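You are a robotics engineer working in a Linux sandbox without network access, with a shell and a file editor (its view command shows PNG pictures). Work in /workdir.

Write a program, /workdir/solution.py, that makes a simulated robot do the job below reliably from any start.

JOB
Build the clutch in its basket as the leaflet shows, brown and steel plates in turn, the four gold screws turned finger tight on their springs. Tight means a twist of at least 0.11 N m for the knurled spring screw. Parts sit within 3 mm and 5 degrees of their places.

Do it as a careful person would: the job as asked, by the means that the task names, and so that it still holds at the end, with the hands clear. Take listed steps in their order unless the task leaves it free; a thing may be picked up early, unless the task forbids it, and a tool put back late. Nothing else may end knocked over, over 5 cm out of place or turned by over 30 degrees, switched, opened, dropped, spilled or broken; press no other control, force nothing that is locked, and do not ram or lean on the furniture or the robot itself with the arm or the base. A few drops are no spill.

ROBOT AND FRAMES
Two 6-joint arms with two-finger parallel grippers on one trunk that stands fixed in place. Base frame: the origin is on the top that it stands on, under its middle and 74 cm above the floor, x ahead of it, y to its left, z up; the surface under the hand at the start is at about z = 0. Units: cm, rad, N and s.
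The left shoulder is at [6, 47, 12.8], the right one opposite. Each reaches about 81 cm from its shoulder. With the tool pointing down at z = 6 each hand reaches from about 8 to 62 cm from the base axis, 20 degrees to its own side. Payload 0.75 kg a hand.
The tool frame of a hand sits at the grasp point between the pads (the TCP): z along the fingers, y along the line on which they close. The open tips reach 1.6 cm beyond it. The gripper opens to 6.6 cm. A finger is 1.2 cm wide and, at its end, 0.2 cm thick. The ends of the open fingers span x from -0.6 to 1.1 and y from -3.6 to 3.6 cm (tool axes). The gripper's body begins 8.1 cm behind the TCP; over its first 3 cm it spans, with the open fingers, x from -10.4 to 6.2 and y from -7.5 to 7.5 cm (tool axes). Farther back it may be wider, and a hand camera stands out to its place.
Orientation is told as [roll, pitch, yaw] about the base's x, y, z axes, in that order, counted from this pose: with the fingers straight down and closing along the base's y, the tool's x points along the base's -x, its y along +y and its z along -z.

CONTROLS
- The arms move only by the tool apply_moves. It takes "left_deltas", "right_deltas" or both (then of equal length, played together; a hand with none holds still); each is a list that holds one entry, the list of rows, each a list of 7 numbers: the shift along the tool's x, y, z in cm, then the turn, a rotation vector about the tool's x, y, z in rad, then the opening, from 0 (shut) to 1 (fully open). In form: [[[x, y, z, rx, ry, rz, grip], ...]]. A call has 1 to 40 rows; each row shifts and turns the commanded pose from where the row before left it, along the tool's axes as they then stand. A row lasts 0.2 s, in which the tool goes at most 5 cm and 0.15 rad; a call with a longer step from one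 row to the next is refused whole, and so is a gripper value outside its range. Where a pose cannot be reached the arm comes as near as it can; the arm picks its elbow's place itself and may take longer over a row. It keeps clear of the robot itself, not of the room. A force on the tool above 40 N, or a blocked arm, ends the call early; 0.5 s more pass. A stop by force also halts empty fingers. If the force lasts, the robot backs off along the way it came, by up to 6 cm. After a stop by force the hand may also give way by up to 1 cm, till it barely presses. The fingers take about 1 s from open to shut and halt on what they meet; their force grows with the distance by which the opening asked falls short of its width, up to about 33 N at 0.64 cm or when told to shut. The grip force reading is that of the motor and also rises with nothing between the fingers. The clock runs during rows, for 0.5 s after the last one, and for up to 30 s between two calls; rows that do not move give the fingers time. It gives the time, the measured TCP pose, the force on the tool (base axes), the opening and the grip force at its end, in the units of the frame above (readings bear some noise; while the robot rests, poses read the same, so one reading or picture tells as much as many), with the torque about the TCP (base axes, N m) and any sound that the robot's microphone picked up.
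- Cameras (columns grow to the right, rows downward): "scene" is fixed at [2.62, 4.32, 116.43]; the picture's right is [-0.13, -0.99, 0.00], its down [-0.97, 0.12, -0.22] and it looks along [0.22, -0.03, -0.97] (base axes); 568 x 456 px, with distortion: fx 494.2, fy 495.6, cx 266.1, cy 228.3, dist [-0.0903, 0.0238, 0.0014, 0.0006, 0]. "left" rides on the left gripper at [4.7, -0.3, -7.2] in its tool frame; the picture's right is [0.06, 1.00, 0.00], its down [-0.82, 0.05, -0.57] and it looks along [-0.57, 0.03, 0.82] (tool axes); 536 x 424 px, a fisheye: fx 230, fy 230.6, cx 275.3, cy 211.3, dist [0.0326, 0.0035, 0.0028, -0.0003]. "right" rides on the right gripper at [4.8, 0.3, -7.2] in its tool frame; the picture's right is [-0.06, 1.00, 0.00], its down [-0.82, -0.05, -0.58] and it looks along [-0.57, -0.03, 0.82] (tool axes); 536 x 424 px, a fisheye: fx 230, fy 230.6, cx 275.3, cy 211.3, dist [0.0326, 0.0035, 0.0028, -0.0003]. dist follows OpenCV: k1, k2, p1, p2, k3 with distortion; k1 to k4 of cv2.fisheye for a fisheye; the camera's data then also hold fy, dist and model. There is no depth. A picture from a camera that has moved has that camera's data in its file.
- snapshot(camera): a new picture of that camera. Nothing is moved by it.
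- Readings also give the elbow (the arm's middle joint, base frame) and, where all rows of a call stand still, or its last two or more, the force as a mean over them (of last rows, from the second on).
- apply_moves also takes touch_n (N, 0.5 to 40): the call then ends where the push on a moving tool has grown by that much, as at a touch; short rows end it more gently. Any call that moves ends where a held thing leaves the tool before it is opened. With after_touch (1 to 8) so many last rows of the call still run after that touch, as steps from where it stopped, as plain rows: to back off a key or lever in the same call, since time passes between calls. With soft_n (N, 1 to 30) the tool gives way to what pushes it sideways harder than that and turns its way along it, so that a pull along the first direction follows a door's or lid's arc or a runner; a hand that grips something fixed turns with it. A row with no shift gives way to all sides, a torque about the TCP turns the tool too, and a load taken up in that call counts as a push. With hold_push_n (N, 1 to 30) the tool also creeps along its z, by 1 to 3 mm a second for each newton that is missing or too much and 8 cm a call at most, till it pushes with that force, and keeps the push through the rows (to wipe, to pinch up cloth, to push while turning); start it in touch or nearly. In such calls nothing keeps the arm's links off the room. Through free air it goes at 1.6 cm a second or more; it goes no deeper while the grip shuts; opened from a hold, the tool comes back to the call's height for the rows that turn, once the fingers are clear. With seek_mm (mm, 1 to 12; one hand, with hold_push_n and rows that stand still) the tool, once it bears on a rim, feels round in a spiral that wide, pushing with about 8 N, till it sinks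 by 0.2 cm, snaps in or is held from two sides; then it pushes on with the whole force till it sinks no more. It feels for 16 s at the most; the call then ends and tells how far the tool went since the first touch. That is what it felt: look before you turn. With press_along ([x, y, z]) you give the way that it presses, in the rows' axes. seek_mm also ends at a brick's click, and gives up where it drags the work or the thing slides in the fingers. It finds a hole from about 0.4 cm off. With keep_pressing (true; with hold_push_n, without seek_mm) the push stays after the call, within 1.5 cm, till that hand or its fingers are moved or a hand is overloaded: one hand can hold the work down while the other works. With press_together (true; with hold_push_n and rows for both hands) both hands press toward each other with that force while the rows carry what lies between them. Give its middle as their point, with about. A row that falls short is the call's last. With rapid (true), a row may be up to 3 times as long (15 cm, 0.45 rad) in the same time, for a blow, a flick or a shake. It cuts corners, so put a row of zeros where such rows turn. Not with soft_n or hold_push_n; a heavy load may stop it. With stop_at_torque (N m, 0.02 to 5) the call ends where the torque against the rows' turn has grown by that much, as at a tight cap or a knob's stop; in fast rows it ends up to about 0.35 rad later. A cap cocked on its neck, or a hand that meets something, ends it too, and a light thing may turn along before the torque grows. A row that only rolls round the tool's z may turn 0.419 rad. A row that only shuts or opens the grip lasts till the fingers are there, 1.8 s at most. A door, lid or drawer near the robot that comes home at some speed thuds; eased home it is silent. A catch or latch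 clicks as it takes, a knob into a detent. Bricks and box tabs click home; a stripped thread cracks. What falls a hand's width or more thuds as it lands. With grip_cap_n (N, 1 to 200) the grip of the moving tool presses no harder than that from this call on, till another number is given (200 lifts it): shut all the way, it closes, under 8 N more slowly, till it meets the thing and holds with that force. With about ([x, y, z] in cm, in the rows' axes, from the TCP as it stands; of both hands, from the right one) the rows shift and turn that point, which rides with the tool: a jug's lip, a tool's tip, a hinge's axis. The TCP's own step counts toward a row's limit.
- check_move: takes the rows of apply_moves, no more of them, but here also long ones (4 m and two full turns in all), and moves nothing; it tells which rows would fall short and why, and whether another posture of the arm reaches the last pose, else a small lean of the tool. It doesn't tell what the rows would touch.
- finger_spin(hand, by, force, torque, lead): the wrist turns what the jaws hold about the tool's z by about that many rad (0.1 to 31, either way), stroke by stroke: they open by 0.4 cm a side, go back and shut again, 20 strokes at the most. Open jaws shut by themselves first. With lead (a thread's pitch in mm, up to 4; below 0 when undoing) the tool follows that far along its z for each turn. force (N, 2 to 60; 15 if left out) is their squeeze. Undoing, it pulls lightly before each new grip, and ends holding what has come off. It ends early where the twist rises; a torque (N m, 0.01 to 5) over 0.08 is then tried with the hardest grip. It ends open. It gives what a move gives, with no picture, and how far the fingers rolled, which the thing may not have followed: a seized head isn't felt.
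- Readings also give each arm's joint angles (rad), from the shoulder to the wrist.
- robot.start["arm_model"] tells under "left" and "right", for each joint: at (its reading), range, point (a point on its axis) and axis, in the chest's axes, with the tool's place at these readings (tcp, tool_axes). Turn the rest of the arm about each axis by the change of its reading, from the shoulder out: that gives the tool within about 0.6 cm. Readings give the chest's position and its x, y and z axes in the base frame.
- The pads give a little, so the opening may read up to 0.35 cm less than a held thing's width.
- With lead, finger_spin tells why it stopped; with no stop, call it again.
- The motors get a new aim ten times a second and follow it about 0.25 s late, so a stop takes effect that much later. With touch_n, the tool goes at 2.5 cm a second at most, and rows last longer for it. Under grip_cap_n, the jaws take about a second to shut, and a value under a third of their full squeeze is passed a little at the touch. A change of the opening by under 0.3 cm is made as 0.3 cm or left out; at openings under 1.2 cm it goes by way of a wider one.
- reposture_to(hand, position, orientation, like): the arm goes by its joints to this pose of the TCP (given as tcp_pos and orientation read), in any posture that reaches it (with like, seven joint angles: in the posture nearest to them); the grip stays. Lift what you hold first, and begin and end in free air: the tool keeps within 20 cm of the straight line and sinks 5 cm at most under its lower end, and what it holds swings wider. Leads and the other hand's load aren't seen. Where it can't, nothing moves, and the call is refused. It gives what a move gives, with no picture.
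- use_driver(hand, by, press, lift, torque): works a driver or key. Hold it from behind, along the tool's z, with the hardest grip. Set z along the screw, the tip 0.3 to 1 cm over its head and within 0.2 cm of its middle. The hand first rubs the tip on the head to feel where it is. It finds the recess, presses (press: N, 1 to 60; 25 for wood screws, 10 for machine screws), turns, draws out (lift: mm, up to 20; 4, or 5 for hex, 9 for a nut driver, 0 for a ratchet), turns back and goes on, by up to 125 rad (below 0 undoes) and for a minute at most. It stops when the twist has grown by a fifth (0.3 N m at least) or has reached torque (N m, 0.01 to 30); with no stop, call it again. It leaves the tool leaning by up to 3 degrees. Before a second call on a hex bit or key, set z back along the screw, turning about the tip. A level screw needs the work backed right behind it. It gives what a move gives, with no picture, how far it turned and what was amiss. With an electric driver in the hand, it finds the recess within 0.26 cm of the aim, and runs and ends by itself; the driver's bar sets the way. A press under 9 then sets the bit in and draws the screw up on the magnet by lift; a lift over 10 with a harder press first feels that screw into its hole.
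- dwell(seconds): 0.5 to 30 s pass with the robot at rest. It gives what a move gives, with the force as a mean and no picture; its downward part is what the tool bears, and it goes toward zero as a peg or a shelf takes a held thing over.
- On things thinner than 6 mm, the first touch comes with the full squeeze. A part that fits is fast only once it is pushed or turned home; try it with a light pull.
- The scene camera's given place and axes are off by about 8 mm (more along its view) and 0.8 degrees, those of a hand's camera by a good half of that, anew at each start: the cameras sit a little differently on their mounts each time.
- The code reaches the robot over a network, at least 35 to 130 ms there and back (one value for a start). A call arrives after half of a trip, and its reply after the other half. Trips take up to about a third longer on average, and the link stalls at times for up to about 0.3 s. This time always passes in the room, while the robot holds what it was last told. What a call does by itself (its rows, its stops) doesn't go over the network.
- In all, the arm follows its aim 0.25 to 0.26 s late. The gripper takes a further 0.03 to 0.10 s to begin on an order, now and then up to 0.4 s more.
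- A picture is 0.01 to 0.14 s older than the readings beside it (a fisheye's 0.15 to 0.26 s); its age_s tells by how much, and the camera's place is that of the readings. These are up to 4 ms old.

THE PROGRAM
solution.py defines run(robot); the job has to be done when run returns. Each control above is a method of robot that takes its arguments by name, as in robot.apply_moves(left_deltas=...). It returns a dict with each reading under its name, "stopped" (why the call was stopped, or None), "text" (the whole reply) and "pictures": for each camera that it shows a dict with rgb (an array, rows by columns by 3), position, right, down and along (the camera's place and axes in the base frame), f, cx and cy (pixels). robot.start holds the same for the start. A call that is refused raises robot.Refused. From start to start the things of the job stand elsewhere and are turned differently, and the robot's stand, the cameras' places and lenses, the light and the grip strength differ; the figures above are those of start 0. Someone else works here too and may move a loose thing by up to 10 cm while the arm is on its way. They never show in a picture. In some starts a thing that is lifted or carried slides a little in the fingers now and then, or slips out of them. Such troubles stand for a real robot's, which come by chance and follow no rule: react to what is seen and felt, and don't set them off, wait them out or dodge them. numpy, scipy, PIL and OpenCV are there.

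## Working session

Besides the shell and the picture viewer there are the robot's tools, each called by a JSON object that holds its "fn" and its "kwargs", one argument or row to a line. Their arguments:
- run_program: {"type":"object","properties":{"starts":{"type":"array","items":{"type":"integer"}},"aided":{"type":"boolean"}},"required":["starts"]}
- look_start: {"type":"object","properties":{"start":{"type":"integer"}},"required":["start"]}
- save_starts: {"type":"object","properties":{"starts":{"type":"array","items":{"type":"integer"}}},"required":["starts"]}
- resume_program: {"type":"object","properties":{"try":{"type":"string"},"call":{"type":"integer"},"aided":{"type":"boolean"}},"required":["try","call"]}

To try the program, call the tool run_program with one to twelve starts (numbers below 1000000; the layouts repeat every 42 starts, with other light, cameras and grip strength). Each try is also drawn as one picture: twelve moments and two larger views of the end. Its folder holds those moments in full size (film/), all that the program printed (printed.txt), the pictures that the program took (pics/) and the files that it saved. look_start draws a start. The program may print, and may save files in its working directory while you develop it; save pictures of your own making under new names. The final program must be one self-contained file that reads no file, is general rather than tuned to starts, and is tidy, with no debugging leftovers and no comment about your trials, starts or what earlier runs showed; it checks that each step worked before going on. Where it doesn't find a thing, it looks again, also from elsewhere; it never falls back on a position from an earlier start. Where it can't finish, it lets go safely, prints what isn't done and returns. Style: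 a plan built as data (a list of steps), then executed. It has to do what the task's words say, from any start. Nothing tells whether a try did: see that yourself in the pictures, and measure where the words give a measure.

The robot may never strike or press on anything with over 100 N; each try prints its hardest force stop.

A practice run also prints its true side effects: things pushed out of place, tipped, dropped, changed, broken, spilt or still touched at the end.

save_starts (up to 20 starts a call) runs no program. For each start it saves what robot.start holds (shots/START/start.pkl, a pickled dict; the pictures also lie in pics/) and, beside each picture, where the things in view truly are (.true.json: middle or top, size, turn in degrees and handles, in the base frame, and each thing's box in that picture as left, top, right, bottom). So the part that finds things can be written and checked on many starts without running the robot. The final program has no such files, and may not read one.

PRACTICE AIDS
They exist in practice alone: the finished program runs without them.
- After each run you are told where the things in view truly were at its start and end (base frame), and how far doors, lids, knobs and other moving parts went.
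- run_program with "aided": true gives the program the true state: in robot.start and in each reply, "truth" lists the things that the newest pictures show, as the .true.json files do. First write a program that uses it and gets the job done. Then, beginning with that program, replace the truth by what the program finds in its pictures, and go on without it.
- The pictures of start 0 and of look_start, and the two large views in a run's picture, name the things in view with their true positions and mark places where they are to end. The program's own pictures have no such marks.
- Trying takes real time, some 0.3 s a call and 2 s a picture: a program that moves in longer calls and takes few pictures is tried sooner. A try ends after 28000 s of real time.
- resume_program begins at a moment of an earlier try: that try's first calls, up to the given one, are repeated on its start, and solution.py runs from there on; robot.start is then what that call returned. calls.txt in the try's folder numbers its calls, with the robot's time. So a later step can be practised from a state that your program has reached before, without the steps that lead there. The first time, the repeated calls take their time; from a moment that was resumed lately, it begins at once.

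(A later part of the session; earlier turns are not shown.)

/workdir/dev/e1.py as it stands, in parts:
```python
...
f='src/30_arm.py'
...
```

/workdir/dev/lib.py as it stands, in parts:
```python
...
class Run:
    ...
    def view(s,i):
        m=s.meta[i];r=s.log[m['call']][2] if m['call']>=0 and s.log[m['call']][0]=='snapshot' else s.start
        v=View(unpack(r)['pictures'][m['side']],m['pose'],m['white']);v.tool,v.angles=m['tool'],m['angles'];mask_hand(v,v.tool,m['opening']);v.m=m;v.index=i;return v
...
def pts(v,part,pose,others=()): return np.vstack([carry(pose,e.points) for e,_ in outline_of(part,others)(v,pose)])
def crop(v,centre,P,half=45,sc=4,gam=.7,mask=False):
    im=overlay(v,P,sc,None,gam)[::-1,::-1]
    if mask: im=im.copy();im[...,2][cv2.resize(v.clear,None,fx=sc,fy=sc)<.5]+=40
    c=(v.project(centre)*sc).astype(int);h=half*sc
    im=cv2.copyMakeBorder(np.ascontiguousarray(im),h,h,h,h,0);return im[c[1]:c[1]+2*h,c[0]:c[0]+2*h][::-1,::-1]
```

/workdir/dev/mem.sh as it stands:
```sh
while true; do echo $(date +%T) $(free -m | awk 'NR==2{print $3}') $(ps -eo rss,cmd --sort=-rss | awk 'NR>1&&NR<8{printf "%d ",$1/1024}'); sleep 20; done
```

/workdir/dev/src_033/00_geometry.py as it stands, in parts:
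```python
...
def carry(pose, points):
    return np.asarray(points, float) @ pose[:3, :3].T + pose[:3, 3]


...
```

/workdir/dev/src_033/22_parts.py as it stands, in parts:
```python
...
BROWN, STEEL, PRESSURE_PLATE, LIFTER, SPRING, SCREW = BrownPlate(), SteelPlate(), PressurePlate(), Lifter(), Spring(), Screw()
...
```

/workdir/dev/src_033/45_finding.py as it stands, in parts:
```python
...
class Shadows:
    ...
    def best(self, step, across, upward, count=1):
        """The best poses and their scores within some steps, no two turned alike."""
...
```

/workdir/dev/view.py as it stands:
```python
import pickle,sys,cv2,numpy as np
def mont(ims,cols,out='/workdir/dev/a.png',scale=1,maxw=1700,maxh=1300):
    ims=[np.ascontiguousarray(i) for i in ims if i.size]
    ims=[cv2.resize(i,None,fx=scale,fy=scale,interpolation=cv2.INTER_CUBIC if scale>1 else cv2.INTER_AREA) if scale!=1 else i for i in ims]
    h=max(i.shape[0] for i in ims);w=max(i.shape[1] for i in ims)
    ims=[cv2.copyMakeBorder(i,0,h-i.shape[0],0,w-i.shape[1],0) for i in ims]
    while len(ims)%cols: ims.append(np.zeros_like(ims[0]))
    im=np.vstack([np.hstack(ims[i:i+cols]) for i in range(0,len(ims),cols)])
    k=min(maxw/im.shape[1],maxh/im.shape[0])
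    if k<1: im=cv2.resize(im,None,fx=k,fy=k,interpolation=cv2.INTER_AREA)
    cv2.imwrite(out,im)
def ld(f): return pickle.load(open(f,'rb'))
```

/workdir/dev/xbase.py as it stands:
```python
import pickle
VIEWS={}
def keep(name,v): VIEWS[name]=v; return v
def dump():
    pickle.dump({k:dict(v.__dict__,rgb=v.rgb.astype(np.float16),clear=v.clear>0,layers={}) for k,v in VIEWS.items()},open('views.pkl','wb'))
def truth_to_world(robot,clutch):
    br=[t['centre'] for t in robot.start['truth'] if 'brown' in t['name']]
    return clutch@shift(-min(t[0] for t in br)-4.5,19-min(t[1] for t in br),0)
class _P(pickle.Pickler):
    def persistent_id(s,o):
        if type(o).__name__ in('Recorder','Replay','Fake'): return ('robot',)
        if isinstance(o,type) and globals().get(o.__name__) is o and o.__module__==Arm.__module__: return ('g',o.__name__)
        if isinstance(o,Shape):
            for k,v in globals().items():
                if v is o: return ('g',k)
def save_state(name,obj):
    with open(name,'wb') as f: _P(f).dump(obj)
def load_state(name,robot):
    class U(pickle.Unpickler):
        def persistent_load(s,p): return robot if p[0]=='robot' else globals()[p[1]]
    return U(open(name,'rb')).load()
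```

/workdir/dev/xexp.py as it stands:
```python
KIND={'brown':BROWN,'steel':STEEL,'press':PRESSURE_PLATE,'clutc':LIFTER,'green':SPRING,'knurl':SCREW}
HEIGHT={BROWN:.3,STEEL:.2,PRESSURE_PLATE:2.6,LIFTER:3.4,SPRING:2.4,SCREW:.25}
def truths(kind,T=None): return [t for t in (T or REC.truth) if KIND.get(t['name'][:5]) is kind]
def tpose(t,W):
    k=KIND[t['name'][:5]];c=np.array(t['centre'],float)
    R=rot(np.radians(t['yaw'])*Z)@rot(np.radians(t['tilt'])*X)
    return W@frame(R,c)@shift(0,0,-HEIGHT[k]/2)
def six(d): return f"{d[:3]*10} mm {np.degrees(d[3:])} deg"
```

```bash
cd /workdir/dev; cat > t24.py <<'EOF'
from lib import *
ims=[]
for name,idx in (('037_start1224',(200,201,217,218,221,223)),('037_start996',(177,178,197)),('035_start32',(162,)),('034_start31',(183,184))):
    r=Run(name)
    for i in idx:
        v=r.view(i);m=v.m;F=m['fits'];first=max(F[:9],key=lambda f:f[3]);best=max(F,key=lambda f:f[3])
        c=carry(first[2],SCREW.core)
        a=crop(v,c,[np.zeros((0,3))],32,5,.6);b=crop(v,c,[pts(v,SCREW,first[2]),pts(v,SCREW,best[2])],32,5,.6,True)
        im=np.ascontiguousarray(np.vstack([a,b]));cv2.putText(im,'%s %d %.2f %.2f'%(name[9:],i,first[3],best[3]),(3,15),0,.5,(255,255,255));ims.append(im)
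cv2.imwrite('a.png',np.vstack([np.hstack(ims[:6]),np.hstack(ims[6:])]))
EOF
python t24.py
```

```text
(no output)
```

View /workdir/dev/a.png

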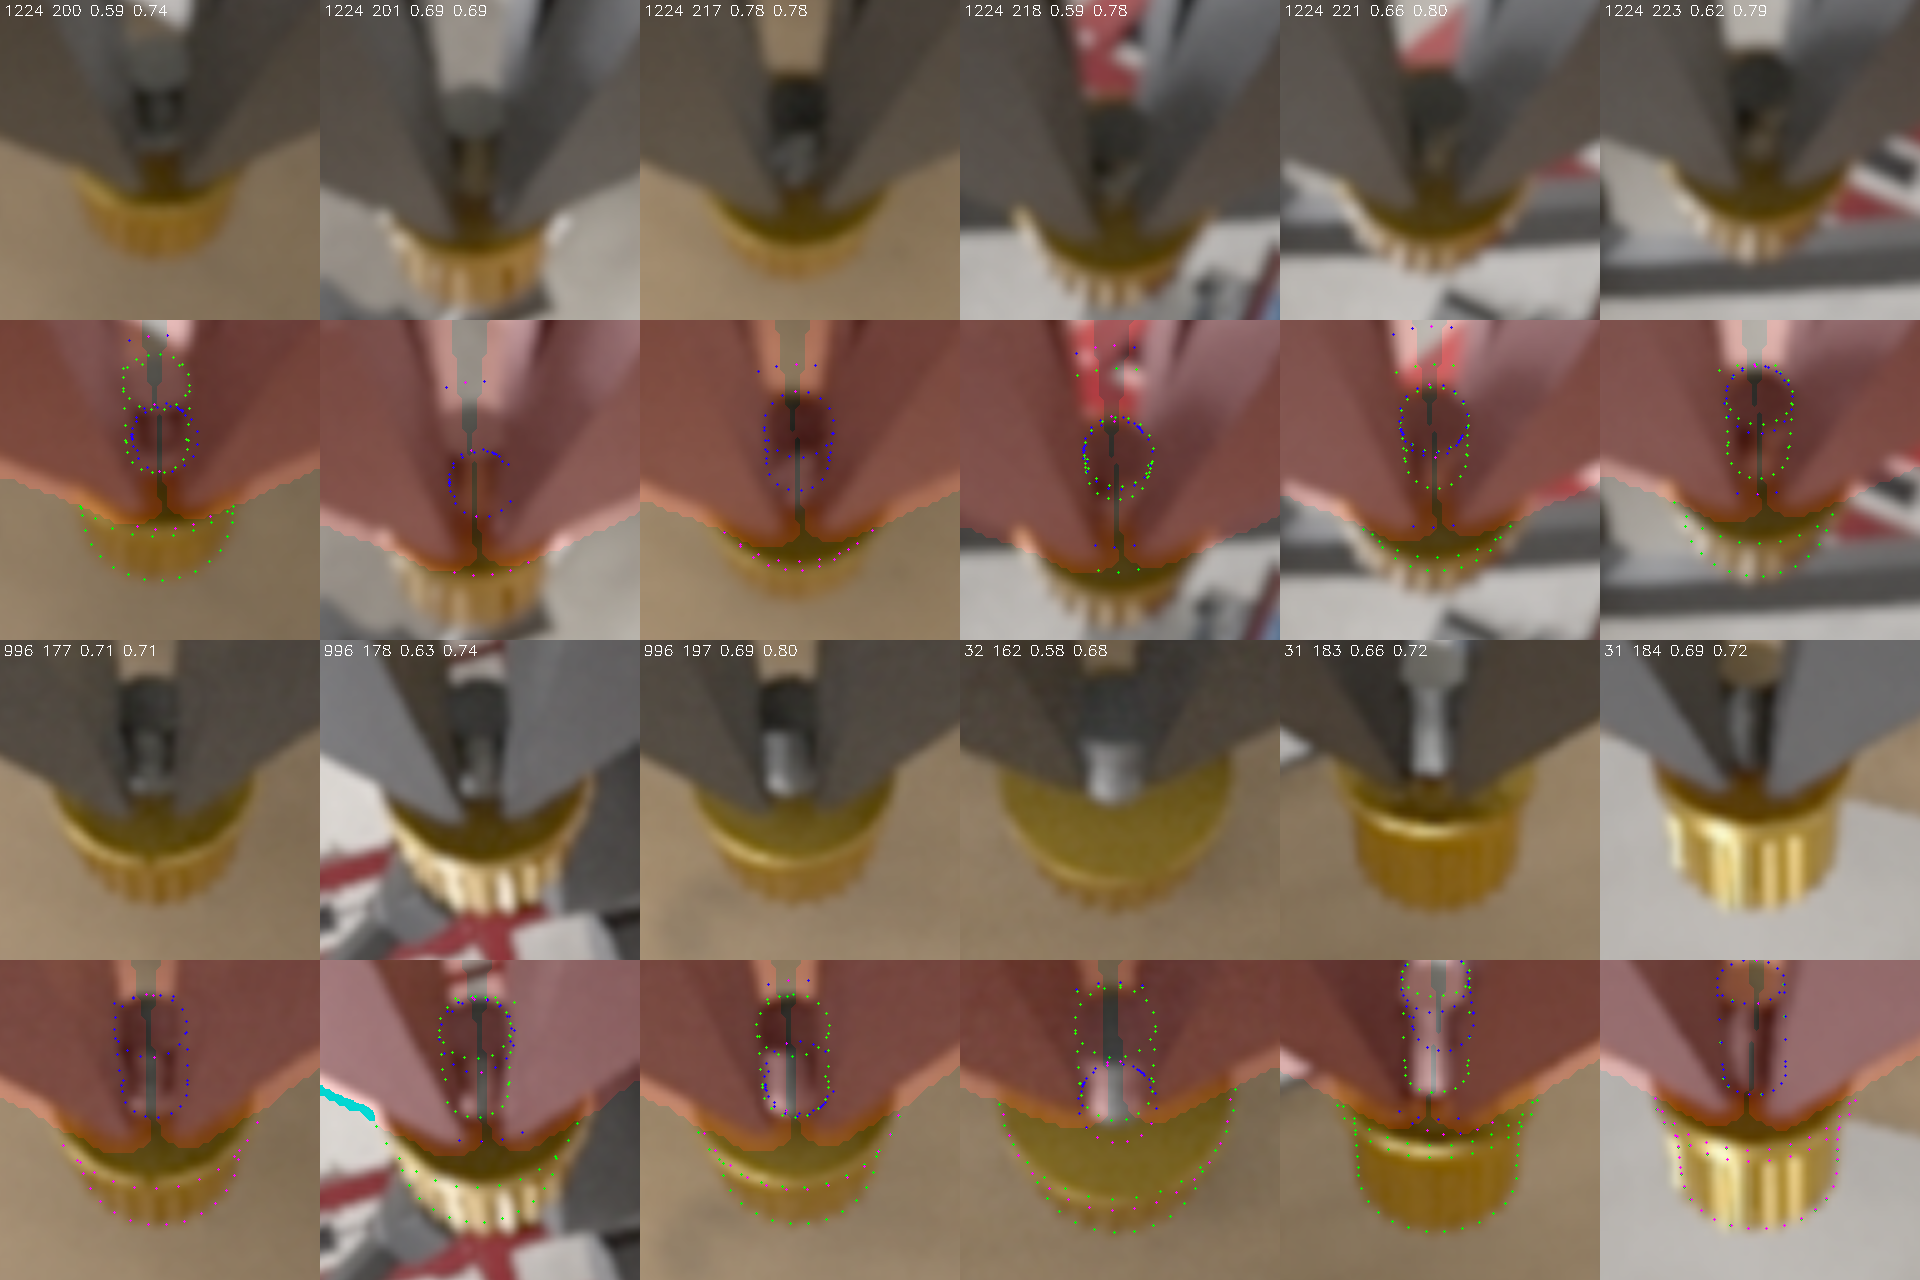

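```bash
cd /workdir; ls; wc -l src/*.py; ps aux | grep -E "mem.sh|python" | head
```

```text
dev
pics
runs
shots
solution.py
src
start0
   124 src/00_geometry.py
   173 src/10_camera.py
    69 src/15_colours.py
   176 src/20_shapes.py
    73 src/21_hand.py
   167 src/22_parts.py
    91 src/25_clutch.py
   309 src/30_arm.py
    73 src/40_calibration.py
   230 src/45_finding.py
    76 src/46_fallen.py
   131 src/50_world.py
   201 src/55_lookout.py
   201 src/60_planning.py
   272 src/70_skills.py
   113 src/80_building.py
    29 src/90_plan.py
  2508 total
agent     6094  0.0  0.1   5392  4216 ?        S    11:44   0:02 bash dev/mem.sh
agent    27239  0.0  0.0   4324  2596 ?        S    23:14   0:00 grep -E mem.sh|python
```

```bash
cd /workdir; cat src/70_skills.py
```

```text
# ---------------------------------------------------------------- handling the parts

class Handler(Planner):
    """Takes parts up, passes them on and lays them down."""

    def spot(self, arm, thing, pivot, doubt, swings=(0,)):
        """Bring a thing's pose up to date from the hand that is about to take it; it may have swung about the pivot's y."""
        view, part, others = arm.look(), thing.shape, self.world.besides(thing)
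        results = []
        for swing, reaches in product(swings, ((12, 8, 5, 3, 2, 1.5), (4, 3, 2, 1.5))):
            fit = refit(view, Thing(part, swung(pivot, swing) @ thing.pose), others, pivot, doubt, reaches)
            results.append((likeness([view], part, fit, others) - 0.08 * abs(swing), fit.pose))
        score, pose = max(results, key=lambda result: result[0])
        if score < 0.4:
            raise Trouble(f"the {part.name} is not where it was")
        thing.pose = pose

    def grasp(self, thing, take):
        arm, part = take.arm, thing.shape
        goal = shift(0, 0, 0.15 * take.grip.on_table) @ thing.pose @ take.pose
        arm.move(backed(goal, 0.8), 0.15, 2, 1.2)
        arm.move(goal, 0.1, 4, 0.6, height=1)
        if take.grip.on_table:
            arm.press(3)
        arm.shut(part.squeeze)
        if abs(arm.opening + 0.12 - take.grip.width) > 0.2:
            arm.set_opening(take.opening)
            raise Trouble(f"the fingers missed the {part.name}")
        held = inverse(arm.tool) @ thing.pose
        arm.load, arm.attempts = thing, 0
        arm.held = arm.grasped = shift(0, -carry(held @ take.pose, PAD)[1], 0) @ held

    def check_hold(self, arm, view):
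        """Measure how the part sits in the fingers, where it may have slid or swung."""
        part = arm.load.shape
        if arm.opening < 0.15:
            raise Trouble(f"the {part.name} slipped out of the fingers")
        fit = fit_held(view, part, arm.grasped, 1, 1)
        if fit.support < part.clear_support:
            fit = max(fit, fit_held(view, part, arm.grasped, 4, 8), key=lambda other: other.support - 0.06 * (other is not fit))
        if fit.support < 0.4:
            raise Trouble(f"the {part.name} is not to be seen in the fingers")
        arm.held = inverse(arm.tool) @ fit.pose
        if np.abs(carry(arm.held, part.hull.centres) - carry(arm.grasped, part.hull.centres)).max() > 0.18:
            arm.grasped = arm.held

    def pick(self, thing, take):
        arm = take.arm
        self.use(arm)
        arm.set_opening(take.opening)
        self.travel(arm, backed(thing.pose @ take.pose, APPROACH))
        self.spot(arm, thing, frame(at=thing.core), [0.4, 0.4, 0.12, 0.02, 0.02, 0.05])
        self.grasp(thing, take)
        self.world.loose.remove(thing)
        self.rise(arm, next((by for by in range(4, 12) if self.world.gaps(Balls.at(thing.rims + by * Z)).min() > 1.5), 4))
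        self.check_hold(arm, arm.look())

    def take_from(self, giver, take):
        """Close in on the giver's load and grasp it, unless it has swung so far that the hands must meet anew."""
        thing, taker, pad = giver.load, take.arm, giver.tool @ frame(at=PAD)
        for back, doubt, swings in ((3, 0.3, 0.13 * np.arange(-6, 7)), (1, 0.2, (0,))):
            taker.move(backed(thing.pose @ take.pose, back), 0.2, 2)
            self.spot(taker, thing, pad, [doubt] * 3 + [0.02, 0.05, 0.02], swings)
            swing = difference(giver.tool, thing.pose @ inverse(giver.held))[4]
            if abs(swing) > 0.25:
                giver.held = giver.grasped = swung(frame(at=PAD), swing) @ giver.held
                raise Trouble(f"the {thing.shape.name} has swung in the fingers")
        self.grasp(thing, take)

    def hand_over(self, giver, pose, take):
        thing, taker = giver.load, take.arm
        self.use(giver)
        self.travel(giver, pose @ inverse(giver.held))
        self.check_hold(giver, giver.look())
        thing.pose = giver.tool @ giver.held
        taker.set_opening(take.opening)
        self.travel(taker, backed(thing.pose @ take.pose, 6))
        try:
            self.take_from(giver, take)
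        except Trouble:
            taker.move(backed(taker.tool, 6), 1, 1, 1.5)
            raise
        giver.let_go(1.6)
        giver.move(backed(giver.tool, 6), 1, 1, 1.5)
        self.use(taker)
        self.check_hold(taker, taker.look())

    def put_down(self, arm, pose):
        thing = arm.load
        self.use(arm)
        self.travel(arm, backed(pose @ inverse(arm.held), APPROACH))
        self.check_hold(arm, arm.look())
        for height in (0.9, 0.1):
            arm.move(shift(0, 0, height) @ pose @ inverse(arm.held), 0.1, 3, 0.8, height=1)
        thing.pose = pose
        arm.let_go(1.4)
        self.world.loose.append(thing)
        arm.move(backed(arm.tool, APPROACH), 1, 1, 1.2)

    def riders(self, thing):
        """The small parts that would be knocked if a plate were lifted."""
        sweep = lattice([0], [0], np.arange(0.5, 4, 0.2)).reshape(-1, 1, 3)
        return [other for other in self.world.loose if isinstance(thing.shape, Plate) and isinstance(other.shape, SmallPart)
                and thing.distance(other.rims - sweep).min() < 0.12]


class Fitter(Handler):
    """Puts the parts into the clutch."""

    def __init__(self, robot, parts):
        super().__init__(robot, parts)
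        self.unchecked = None

    def sight_clutch(self, view, *more, least=0.5):
        """The clutch's pose as this camera has it."""
        outline = outline_of(CLUTCH, [*self.world.built, *more])
        fits = [fit_edges([view], outline, self.world.clutch.pose, [0.3] * 3 + [0.01] * 3, reaches) for reaches in ((6, 4, 2, 1.5), (3, 2, 1.5))]
        fit = max(fits, key=lambda fit: fit.support)
        if fit.support < least:
            raise Trouble("the clutch does not show clearly")
        return fit.pose

    def sight_load(self, arm):
        view = arm.look()
        self.check_hold(arm, view)
        return self.sight_clutch(view, Thing(arm.load.shape, arm.tool @ arm.held))

    def lower(self, arm, step):
        """Line the held part up over its guide and lower it; tells whether it has gone in."""
        def go(z, within, tries):
            return arm.move(clutch @ step.at(z) @ inverse(arm.held), within, tries, 0.5, carry(arm.held, step.part.leads), 0.4)

        def height():
            return (inverse(clutch) @ arm.tool @ arm.held)[2, 3]

        def is_down(z, slack):
            off = difference(clutch @ step.at(z), arm.tool @ arm.held)
            return np.hypot(*off[:2]) < 0.22 and off[2] < slack and np.hypot(*off[3:5]) < 0.12

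        for _ in range(7):
            clutch = self.sight_load(arm)
            if is_down(step.releases[0], step.slack / 2):
                return True
            if go(step.entry + HOVER, step.play, 0):
                break
            go(step.entry + HOVER, 0.8 * step.play, 6)
        release = self.releasing(arm, step, inverse(arm.held), arm.opening)[1]
        if release is None:
            raise Trouble(f"the {step.part.name} sits badly in the fingers")
        if not go(max(release, step.entry - 0.45), 0.14, 2) and release < step.entry - 0.45 or step.part is SCREW:
            arm.press(6, seek_mm=3)
        if height() > step.entry - 0.2 > release + 0.2:
            return False
        if height() > release + 0.2 and step.part is not SCREW:
            go(release, 0.08, 2)
        clutch = self.sight_load(arm)
        return is_down(release, step.slack)

    def settled(self, view, step, least):
        """Where the part has come to rest on its way to the seat, in the clutch's frame; None if it does not show there."""
        clutch = self.sight_clutch(view, Thing(step.part, self.world.clutch.pose @ step.at(step.seat[2])), least=0)
        others = [Thing(CLUTCH, clutch)] + [Thing(thing.shape, clutch @ inverse(self.world.clutch.pose) @ thing.pose) for thing in self.world.built]
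        fits = [refit(view, thing, others, frame(at=thing.core), [0.08, 0.08, 0.3, 0.04, 0.04, 0.03], (5, 3, 2, 1.5))
                for thing in (Thing(step.part, clutch @ step.at(z)) for z in np.arange(step.seat[2], step.entry + 0.4, 0.4))]
        best = max(fits, key=lambda fit: fit.support + 0.08 * (fit is fits[0]))
        return inverse(clutch) @ best.pose if best.support > least and face_colour([view], step.part, best.pose, others) > 0.5 else None

    def insert(self, arm, step, turn):
        arm.held, arm.grasped = arm.held @ inverse(turn), arm.grasped @ inverse(turn)
        self.use(arm)
        self.travel(arm, self.world.clutch.pose @ step.at(step.over) @ inverse(arm.held))
        for _ in range(3):
            if self.lower(arm, step):
                break
            arm.relax()
            self.rise(arm, step.entry + 1.2 - (arm.tool @ arm.held)[2, 3])
        else:
            raise Trouble(f"the {step.part.name} does not go in")
        self.unchecked = arm.load
        arm.let_go(LET_GO)
        self.rise(arm, 5)

    def confirm(self, step):
        """See that the part which was let go has come to rest in its seat."""
        thing, world = self.unchecked, self.world
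        thing.pose = world.clutch.pose @ step.at(step.seat[2])
        arm = min(self.arms, key=lambda arm: apart(arm.tool, thing.pose))

        def is_home(rest):
            return rest is not None and rest[2, 3] < step.seat[2] + 0.3 and np.sin(lean(rest)) < 0.09

        arm.set_opening(FULL_OPENING)
        rests = [self.settled(arm.look(), step, 0.74) if apart(arm.tool, thing.pose) < 12 else None]
        if not is_home(rests[0]):
            rests = [self.settled(view, step, 0.58) for view in self.close_views(thing, arm, 3)]
        self.unchecked = None
        if sum(map(is_home, rests)) > len(rests) / 2:
            return world.built.append(thing)
        seen = [rest for rest in rests if rest is not None]
        if not seen or isinstance(step.part, Plate):
            self.lost.append(thing)
            raise Trouble(f"the {step.part.name} is not in its place")
        thing.pose = world.clutch.pose @ seen[-1]
        world.loose.append(thing)
        raise Trouble(f"the {step.part.name} has not gone home")


class Tightener(Fitter):
    """Turns the screws, stroke by stroke."""

    @staticmethod
    def has_head(arm):
        return abs(arm.opening + 0.15 - 2 * SCREW.head.radius) < 0.12

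    def take_head(self, arm, pose):
        """Shut the fingers on the middle of the screw's head, clear of its flange."""
        for attempt in range(4):
            arm.move(shift(0, 0, 0.08 * attempt) @ pose, 0.13, 5, 0.7, height=0.7)
            arm.set_opening(0, grip_cap_n=SCREW.squeeze)
            if self.has_head(arm) and abs(pose[:3, 0] @ (carry(arm.tool, TIP) - carry(pose, TIP))) < 0.22:
                return
            arm.set_opening(AROUND_HEAD)
        raise Trouble("the fingers miss the screw's head")

    def stroke(self, arm, pose, by, **options):
        """Take the head, turn it, let go and turn back; gives the angle made, whether it met resistance, and the twist."""
        self.take_head(arm, pose)
        place, began = carry(pose, TIP), arm.angles[5]
        try:
            torque = arm.wind(by, place, **options)
            made, resisted = abs(arm.angles[5] - began), arm.resisted
            if not self.has_head(arm):
                raise Trouble("the screw's head slid out of the fingers")
        finally:
            arm.set_opening(AROUND_HEAD)
        friction = arm.wind(-made, place)
        return made, resisted, torque - friction

    def tighten(self, step):
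        """Run a screw down its thread till it bears, then turn on with the hardest grip, the fingers slipping at the end."""
        clutch = self.world.clutch.pose
        screw = min((thing for thing in self.world.built if thing.shape is SCREW), key=lambda thing: apart(thing.pose, clutch @ step.at(0)))

        def over_head(azimuth, tips):
            axes = turn_onto(Z, clutch[:3, 2]) @ hand_axes(azimuth)
            return frame(axes, carry(clutch @ step.at(screw.pose[2, 3]), tips * Z)) @ frame(at=-TIP)

        arm = min(self.arms, key=lambda arm: arm.strain(over_head(arm.bearing(screw.core), 2.6)) + self.noise())
        middle = arm.solve(over_head(arm.bearing(screw.core), 2.6))
        if middle is None:
            raise Trouble("no hand reaches the screw")
        azimuth = arm.bearing(screw.core) + arm.linkage.roll_sense * middle[5] + STROKE / 2
        self.use(arm)
        arm.set_opening(AROUND_HEAD)
        self.travel(arm, over_head(azimuth, 2.6))
        clutch = self.sight_clutch(arm.look())
        arm.move(over_head(azimuth, 1.9), 0.15, 4, 0.7)

        halts = 0
        for _ in range(14):
            made, resisted, _ = self.stroke(arm, over_head(azimuth, 0.55), STROKE, stop_at_torque=BEARING_TWIST)
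            screw.pose[2, 3] = max(step.tight, screw.pose[2, 3] - THREAD * made / (2 * np.pi))
            halts = halts + 1 if resisted else 0
            if halts > (0 if screw.pose[2, 3] < step.tight + 0.7 * THREAD else 2):
                break
        twists = []
        while len(twists) < 5 or (np.mean(sorted(twists)[-3:]) < 1.3 * step.twist and len(twists) < 10):
            twists.append(self.stroke(arm, over_head(azimuth, 0.55), LAST_STROKE)[2])
        self.rise(arm, 4)
        if not halts and np.mean(sorted(twists)[-3:]) < step.twist:
            raise Trouble("the screw does not get tight")
        screw.pose[2, 3] = step.tight
```

```bash
cd /workdir; cat src/80_building.py src/90_plan.py src/45_finding.py
```

```text
# ---------------------------------------------------------------- working through the steps

class Builder(Tightener):
    MOST_SETBACKS = 12

    def __init__(self, robot, parts):
        super().__init__(robot, parts)
        self.failures = Counter()

    def fetch(self, step):
        """Pick up a part for the step, or else a part that is in its way."""
        world = self.world
        if not any(thing.shape is step.part for thing in world.loose) and not self.find_again(step.part, world.clutch.pose[:3, 3]):
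            raise Trouble(f"no {step.part.name} is to be seen")
        things = [thing for thing in world.loose if thing.shape is step.part]
        on_top = [thing for thing in things if thing.core[2] > 3]
        thing = min(on_top or things, key=lambda thing: apart(thing.pose, world.clutch.pose) + 30 * len(self.riders(thing)) + 15 * self.failures[thing])
        self.examine(thing)
        for rider in self.riders(thing):
            self.examine(rider)
            if rider in self.riders(thing) and self.failures[rider] < 2:
                take = self.taking(rider, lambda arm, grip: 0.0 if any(True for _ in self.layings(arm, rider.shape, grip.pose, grip.width)) else np.inf)[1]
                if take:
                    self.failures[rider] += 1
                    return self.pick(rider, take)
        self.failures[thing] += 1
        take = self.route(step, thing)[2]
        if take is None:
            raise Trouble(f"the {step.part.name} cannot be gripped where it lies")
        self.pick(thing, take)

    def pass_on(self, arm, step):
        """Bring the part in a hand one stage nearer to its seat."""
        part, grip_pose = arm.load.shape, inverse(arm.held)
        if part is step.part:
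            cost, turn = self.placing(arm, step, grip_pose, arm.opening)
            if cost < 10 + 4 * self.failures[arm.load] and arm.attempts < 2:
                arm.attempts += 1
                return self.insert(arm, step, turn)
            if isinstance(part, SmallPart) and grip_pose[2, 2] > -0.5:
                way = self.meeting(arm, grip_pose, arm.opening, self.final_grips(self.other(arm), step))[1]
                if way:
                    return self.hand_over(arm, *way)
            pose = self.laying(arm, step, grip_pose, arm.opening)
            if pose is not None:
                return self.put_down(arm, pose)
        self.put_aside(arm)

    def put_aside(self, arm):
        pose = next(self.layings(arm, arm.load.shape, inverse(arm.held), arm.opening), None)
        if pose is None:
            raise Trouble(f"there is no place for the {arm.load.shape.name}")
        self.put_down(arm, pose)

    def advance(self, step):
        """Do the next thing that the step needs; tells whether it is done."""
        if isinstance(step, Tighten):
            self.tighten(step)
            return True
        if self.unchecked:
            self.confirm(step)
            return True
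        laden = [arm for arm in self.arms if arm.load]
        if laden:
            self.pass_on(laden[0], step)
        else:
            self.fetch(step)
        return False

    def recover(self, step):
        """Get the hands into free air, and find again what they have lost; it may have dropped into its seat."""
        for arm in self.arms:
            arm.relax()
            if arm.load and arm.opening < 0.15:
                thing = arm.load
                thing.pose = arm.tool @ arm.held
                if thing.shape is step.part and apart(thing.pose, self.world.clutch.pose @ step.at(0)) < 5:
                    self.unchecked = thing
                else:
                    self.lost.append(thing)
                arm.let_go(2)
            if self.room_at(arm, [arm.angles])[0] < 1.5:
                self.rise(arm, 4)
        while self.lost:
            thing = self.lost[-1]
            if not self.find_again(thing.shape, thing.core) and isinstance(thing.shape, Plate):
                self.unchecked = thing
            self.lost.pop()

    def carry_out(self, step):
        self.setbacks, troubled = 0, False
        for _ in range(60):
            try:
                if troubled:
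                    troubled = False
                    self.recover(step)
                if self.advance(step):
                    return
            except (Trouble, self.robot.Refused) as trouble:
                self.setbacks, troubled = self.setbacks + 1, True
                print(f"{step.name}: {trouble}")
                if self.setbacks > self.MOST_SETBACKS:
                    break
        raise Trouble(f"gave up on {step.name}")

    def clear_hands(self):
        for arm in self.arms:
            for action in (self.put_aside if arm.load and arm.opening > 0.15 else None, self.park):
                try:
                    if action:
                        action(arm)
                except (Trouble, self.robot.Refused) as trouble:
                    print(f"clearing the {arm.side} hand: {trouble}")
# ---------------------------------------------------------------- the plan

RING_RELEASES = (6.5, 6.9, 7.2)
PLAN = [
    Insert("first brown plate", BROWN, (0, 0, 4.7), BASKET_TOP, RING_RELEASES, 0.1),
    Insert("first steel plate", STEEL, (0, 0, 5.0), BASKET_TOP, RING_RELEASES, 0.1),
    Insert("second brown plate", BROWN, (0, 0, 5.2), BASKET_TOP, RING_RELEASES, 0.1),
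    Insert("second steel plate", STEEL, (0, 0, 5.5), BASKET_TOP, RING_RELEASES, 0.1),
    Insert("third brown plate", BROWN, (0, 0, 5.7), BASKET_TOP, RING_RELEASES, 0.1),
    Insert("lifter", LIFTER, (0, 0, 4.6), SHAFT_TOP, (4.9, 5.2), 0.06),
    Insert("pressure plate", PRESSURE_PLATE, (0, 0, 6.0), POST_TOP, (6.3, 7.0, 7.6), 0.07),
    *(Insert(f"spring {k}", SPRING, (*post, 6.85), POST_TOP, (7.3, 7.8), 0.07) for k, post in enumerate(POSTS, 1)),
    *(step for k, post in enumerate(POSTS, 1) for step in (
        Insert(f"screw {k}", SCREW, (*post, 9.88), POST_TOP + 1.1, (9.88,), 0.06, 0.5, 0.18),
        Tighten(f"tightening screw {k}", post, 9.28, 0.11)))]


def run(robot):
    builder = Builder(robot, [step.part for step in PLAN if isinstance(step, Insert)])
    to_do = list(PLAN)
    try:
        builder.look_over()
        while to_do:
            builder.carry_out(to_do[0])
            to_do.pop(0)
    except (Trouble, robot.Refused) as trouble:
        print(f"Stopped: {trouble}. Not done: {', '.join(step.name for step in to_do)}.")
    finally:
        builder.clear_hands()
# ---------------------------------------------------------------- finding things in pictures

class Chart:
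    """The pictures laid onto a level plane and averaged."""
    CELL = 0.2

    def __init__(self, views, low, high, z):
        self.points = lattice(np.arange(low[0], high[0], self.CELL), np.arange(low[1], high[1], self.CELL), [z])[:, :, 0]
        self.sheets = []
        for view in views:
            distance = np.linalg.norm(self.points - view.eye, axis=2)
            pixels = view.project(self.points).astype(np.float32)
            weight = view.sample(view.clear, pixels) * ramp((view.eye[2] - z) / distance, 0.3, 0.7) * (30 / distance) ** 3
            self.sheets.append((view, pixels, weight.astype(np.float32)))
        self.cover = sum(weight for _, _, weight in self.sheets)

    def of(self, colour):
        return sum(weight * view.shows(colour, pixels) for view, pixels, weight in self.sheets) / (self.cover + 0.01)

    def matches(self, shape, turns, least):
        """Scores and level poses, the best first, at which the shape's footprint has its colour and the border round it has not."""
        cells = int((shape.size + shape.border) / self.CELL)
        ticks = self.CELL * np.arange(-cells, cells + 1)
        layer, scores = self.of(shape.colours[0]), []
        for turn in turns:
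            gap = shape.footprint(lattice(ticks, ticks, [0])[:, :, 0] @ rot(turn * Z))
            inner, outer = gap < 0, (gap > 0.35 * shape.border) & (gap < shape.border)
            scores.append(cv2.filter2D(layer, -1, inner / inner.sum() - outer / outer.sum(), borderType=cv2.BORDER_REPLICATE))
        best = np.max(scores, 0)
        peaks = np.argwhere((best > least) & (best == ndimage.maximum_filter(best, int(min(shape.size, 6) / self.CELL) | 1)))
        return [(best[i, j], shift(*self.points[i, j]) @ yawed(turns[np.argmax([score[i, j] for score in scores])]))
                for i, j in sorted(peaks, key=lambda peak: -best[tuple(peak)])]


def best_views(views, points, others, count):
    """The nearest views that show most of the points."""
    near = sorted(views, key=lambda view: np.linalg.norm(view.eye - points.mean(0)))
    near = [view for view in near if view.sees(points).mean() > 0.55][:2 * count]
    return [view for view in near if in_sight(view, points, others).mean() > 0.5][:count]


def find_fixtures(views, shape, chart, others):
    fits = []
    for _, guess in chart.matches(shape, shape.turns, 0.12)[:3 * shape.most]:
        pose = frame(guess[:3, :3], guess[:3, 3] * [1, 1, 0])
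        chosen = best_views(views, carry(pose, shape.edges(Z)[0][0].points), [], 4)
        fits.append(fit_edges(chosen, outline_of(shape, others), pose, [1, 1, 0.1, 0.005, 0.005, 0.1], shape.reaches))
    found = []
    for fit in sorted(fits, key=lambda fit: -fit.support):
        if fit.support > 0.55 and fit.count > 60 and all(thing.distance(carry(fit.pose, Z)) > 3 for thing in found + others):
            found.append(Thing(shape, shift(*fit.pose[:2, 3], 0) @ yawed(heading(fit.pose))))
    return found[:shape.most]


class Shadows:
    """How well a part, turned in various ways about its core, covers its colours in the pictures."""

    def __init__(self, views, part, core, turns):
        self.part, self.core, self.turns = part, core, np.array(turns)
        self.marks = [(view, *self.cast(view)) for view in views]

    def cast(self, view):
        """March a sheaf of rays up to the part; gives where each comes nearest, and its weight for each colour."""
        part = self.part
        reach = np.linalg.norm(part.hull.centres - part.core, axis=1).max() + part.margin
        ticks = np.arange(-reach, reach, part.grain)
        sheaf = lattice(ticks, ticks, [0]).reshape(-1, 3)
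        sheaf = sheaf[np.linalg.norm(sheaf, axis=1) < reach] @ turn_onto(Z, unit(self.core - view.eye)).T
        rays = unit(sheaf + self.core - view.eye)
        points, rays = (sheaf - reach * rays) @ self.turns + part.core, rays @ self.turns
        closest, gap = points, np.full(points.shape[:2], np.inf)
        for _ in range(16):
            ahead = part.distance(points)
            closest, gap = np.where((ahead < gap)[..., None], points, closest), np.minimum(gap, ahead)
            points = points + rays * np.maximum(ahead, 0)[..., None]
        struck = np.argmin([solid.distance(closest) for solid in part.solids], 0)
        offsets = (closest - part.core) @ self.turns.transpose(0, 2, 1)
        seen = view.sees(self.core + offsets)
        hits = {colour: seen & (gap < 0.03) & np.array([own is colour for own in part.colours])[struck] for colour in part.colours}
        border = seen & (gap > 0.08) & (gap < part.margin)
        area = hits[part.colours[0]].sum(1, keepdims=True) + 3
        weights = {colour: 1.5 * hit / area for colour, hit in hits.items()}
        weights[part.colours[0]] = hits[part.colours[0]] / area - border / (border.sum(1, keepdims=True) + 3)
        used = np.argsort(gap >= part.margin, axis=1, kind="stable")[:, :(gap < part.margin).sum(1).max()]
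        return np.take_along_axis(offsets, used[..., None], 1), {colour: np.take_along_axis(weight, used, 1) for colour, weight in weights.items()}

    def rate(self, shifts):
        """A score up to about 1 for each shift (rows) and turn (columns)."""
        scores = 0
        for view, offsets, weights in self.marks:
            slides = view.project(self.core + shifts) - view.project(self.core)
            pixels = view.project(self.core + offsets).astype(np.float32) + slides.astype(np.float32)[:, None, None]
            scores += sum(((view.shows(colour, pixels) - 0.3) * weight).sum(2) for colour, weight in weights.items())
        lowest = [self.part.lowest(self.pose(turn)) for turn in self.turns] + shifts[:, 2:]
        return scores / len(self.marks) - 0.5 * np.maximum(-0.15 - lowest, 0)

    def pose(self, turn, moved=0.0):
        return frame(turn, self.core + moved - turn @ self.part.core)

    def best(self, step, across, upward, count=1):
        """The best poses and their scores within some steps, no two turned alike."""
        level = step * np.arange(-across, across + 1)
        shifts = lattice(level, level, step * np.arange(-upward, upward + 1)).reshape(-1, 3)
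        scores = self.rate(shifts) - 0.01 * np.linalg.norm(shifts, axis=1, keepdims=True)
        chosen = []
        for k in np.argsort(-scores.max(0)):
            if len(chosen) < count and all(self.turns[k][:, 2] @ self.turns[j][:, 2] < np.cos(self.part.unlike) for j in chosen):
                chosen.append(k)
        return [(self.pose(self.turns[k], shifts[scores[:, k].argmax()]), scores[:, k].max()) for k in chosen]


def refit(view, thing, others, pivot, sigma, reaches):
    """Fit a thing to a picture; sigma is the doubt in its pose, along and about the axes of a pivot."""
    offset, outline = inverse(pivot) @ thing.pose, outline_of(thing.shape, others)
    fit = fit_edges([view], lambda view, pose: [(edges.moved(offset), judge) for edges, judge in outline(view, pose @ offset)], pivot, sigma, reaches)
    return replace(fit, pose=fit.pose @ offset)


def swung(pivot, by):
    """The motion that turns things about a pivot's y."""
    return pivot @ frame(rot(by * Y)) @ inverse(pivot)


def fit_held(view, part, held, slides, swings):
    """The best fit of a part in the fingers, tried up to some steps of sliding and swinging from where it was held."""
    pad = view.tool @ frame(at=PAD)
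    fits = []
    for slide, swing in product(range(-slides, slides + 1), range(-swings, swings + 1)):
        guess = Thing(part, pad @ nudge([0.1 * slide, 0, 0.05 * slide, 0, 0.065 * swing, 0]) @ frame(at=-PAD) @ held)
        fit = refit(view, guess, [], pad, [0.12, 0.04, 0.07 + 0.04 * slides, 0.03, 0.06, 0.03], part.reaches)
        fits.append((fit.support * min(1, fit.count / 30) - 0.01 * np.hypot(slide, swing), fit))
    return max(fits, key=lambda entry: entry[0])[1]


def shadow_score(views, part, pose):
    return Shadows(views, part, carry(pose, part.core), [pose[:3, :3]]).rate(np.zeros((1, 3)))[0, 0]


def face_colour(views, part, pose, others):
    """How much of its usual colour the pictures show on a part's upper face."""
    face = carry(pose, part.face)
    shown = [view.shows(part.colours[0], view.project(face[in_sight(view, face, others)]))
             for view in views if unit(view.eye - pose[:3, 3]) @ pose[:3, 2] > 0.3]
    return sum(map(np.sum, shown)) / (part.coloured * sum(map(len, shown)) + 1)


def likeness(views, part, fit, others):
    """A score up to about 1. A plate need not stand out by its colour: it may lie on bare metal, or lean and mirror the table."""
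    score = (1 - part.edge_share) * shadow_score(views, part, fit.pose) + part.edge_share * fit.support
    if not part.folds:
        return score
    return max(score, (fit.support - 0.1) * max(ramp(face_colour(views, part, fit.pose, others), 0.3, 0.8), ramp(lean(fit.pose), 0.15, 0.4)))


def keyed(views, part, pose):
    """A plate's pose, turned about its axis until its tabs, teeth or holes meet the pictures."""
    marks = [(view, *part.edges(carry(inverse(pose), view.eye))[-1]) for view in views]
    turns = [pose[:3, :3] @ rot(turn * Z) for turn in np.arange(0, 2 * np.pi / part.folds, 0.045)]
    shadows = Shadows(views, part, carry(pose, part.core), turns)
    edges = [np.mean([find_edges(view, edges.moved(shadows.pose(turn)), 2, judge)[2].mean() for view, edges, judge in marks]) for turn in turns]
    return shadows.pose(turns[np.argmax(edges + 2 * shadows.rate(np.zeros((1, 3)))[0])])


def agreed(views, part, pose, others):
    """Each picture is a little off by itself, so the place is the mean of what they show singly."""
    depth = 0.02 if part is SPRING else 0.5
    fits = [fit_edges([view], outline_of(part, others), pose, [0.4, 0.4, depth, 0.01, 0.01, 0.01], (3, 2, 1.5)) for view in views]
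    weights = [np.linalg.inv(fit.covariance[:3, :3] + 0.12 ** 2 * np.eye(3)) for fit in fits]
    return pose @ frame(at=np.linalg.solve(sum(weights), sum(weight @ difference(pose, fit.pose)[:3] for weight, fit in zip(weights, fits))))


def polished(views, part, pose, others):
    """A part's pose fitted to the pictures' edges from close to it; and a score up to about 1."""
    sigma = [0.2, 0.2, 0.2, 0.12, 0.12, 0.05]
    if part.folds:
        pose = keyed(views, part, fit_edges(views, outline_of(part, others, slice(1)), pose, sigma, (5, 3, 2)).pose)
    fit = fit_edges(views, outline_of(part, others), pose, sigma, (4, 3, 2, 1.5))
    return fit.pose, likeness(views, part, fit, others)


def locate(views, part, guess, others, finely=True):
    """The pose of a part whose core lies near the guess, turned in any way; and a score up to about 1."""
    pose, steps = guess, round(1 / part.grain)
    for _ in range(1 + finely):
        (pose, score), = Shadows(views, part, carry(pose, part.core), [pose[:3, :3]]).best(1.5 * part.grain, steps, steps)
        if score > 0.5:
            break
    results = [polished(views, part, guess, others) if finely and part.folds else (pose, 0.0)]
    turns = [turn_onto(guess[:3, 2], axis) @ guess[:3, :3] for axis in part.axes]
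    guesses = Shadows(views, part, carry(pose, part.core), turns).best(part.grain, 1, 1, part.guesses if finely else 1) if score > 0.12 else []
    for pose, _ in guesses:
        (pose, score), = Shadows(views, part, carry(pose, part.core), [pose[:3, :3]]).best(part.grain / 2, 3, 3)
        if finely or part.folds:
            pose, score = polished(views, part, pose, others)
        results.append((pose, score))
        if len(results) > 4 and max(score for _, score in results) > 0.86:
            break
    pose, score = max(results, key=lambda result: result[1] + 0.04 * part.is_steady(result[0]))
    return (agreed(views, part, pose, others) if finely else pose), score


def is_taken(thing, others):
    """Whether other things already fill the place of a thing."""
    if isinstance(thing.shape, SmallPart):
        return any(other.distance(thing.core) < 0.35 or (other.shape is SPRING and np.linalg.norm(other.core - thing.core) < 1.2) for other in others)
    return any(np.mean(other.distance(carry(thing.pose, thing.shape.face)) < 0.35) > 0.4 for other in others)


def is_borne(thing, others):
    """Whether a thing lies on the table or on other things."""
    return thing.shape.lowest(thing.pose) < 1.6 or any(other.distance(thing.rims).min() < 0.7 for other in others)


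def find_parts(views, part, charts, others, count, rejected=()):
    """Up to count such parts beside the other things, the surest first."""
    found, tried = [], list(rejected)
    for _, guess in sorted((match for chart in charts for match in chart.matches(part, [0.0], 0.14)), key=lambda match: -match[0]):
        thing = Thing(part, guess @ frame(at=-part.core))
        known = others + [earlier for earlier, _ in found]
        if is_taken(thing, known) or not is_borne(thing, known) or any(apart(guess, earlier) < 1.3 for earlier in tried):
            continue
        if len(tried) > len(rejected) + count + 6 or sum(score > 0.62 for _, score in found) >= count:
            break
        tried.append(guess)
        chosen = best_views(views, thing.rims, others, 4)
        if len(chosen) > 1:
            thing.pose, score = locate(chosen, part, thing.pose, others, finely=False)
            if score > part.least_score and not is_taken(thing, known):
                found.append((thing, score))
    return [thing for thing, _ in sorted(found, key=lambda entry: -entry[1])[:count]]
```

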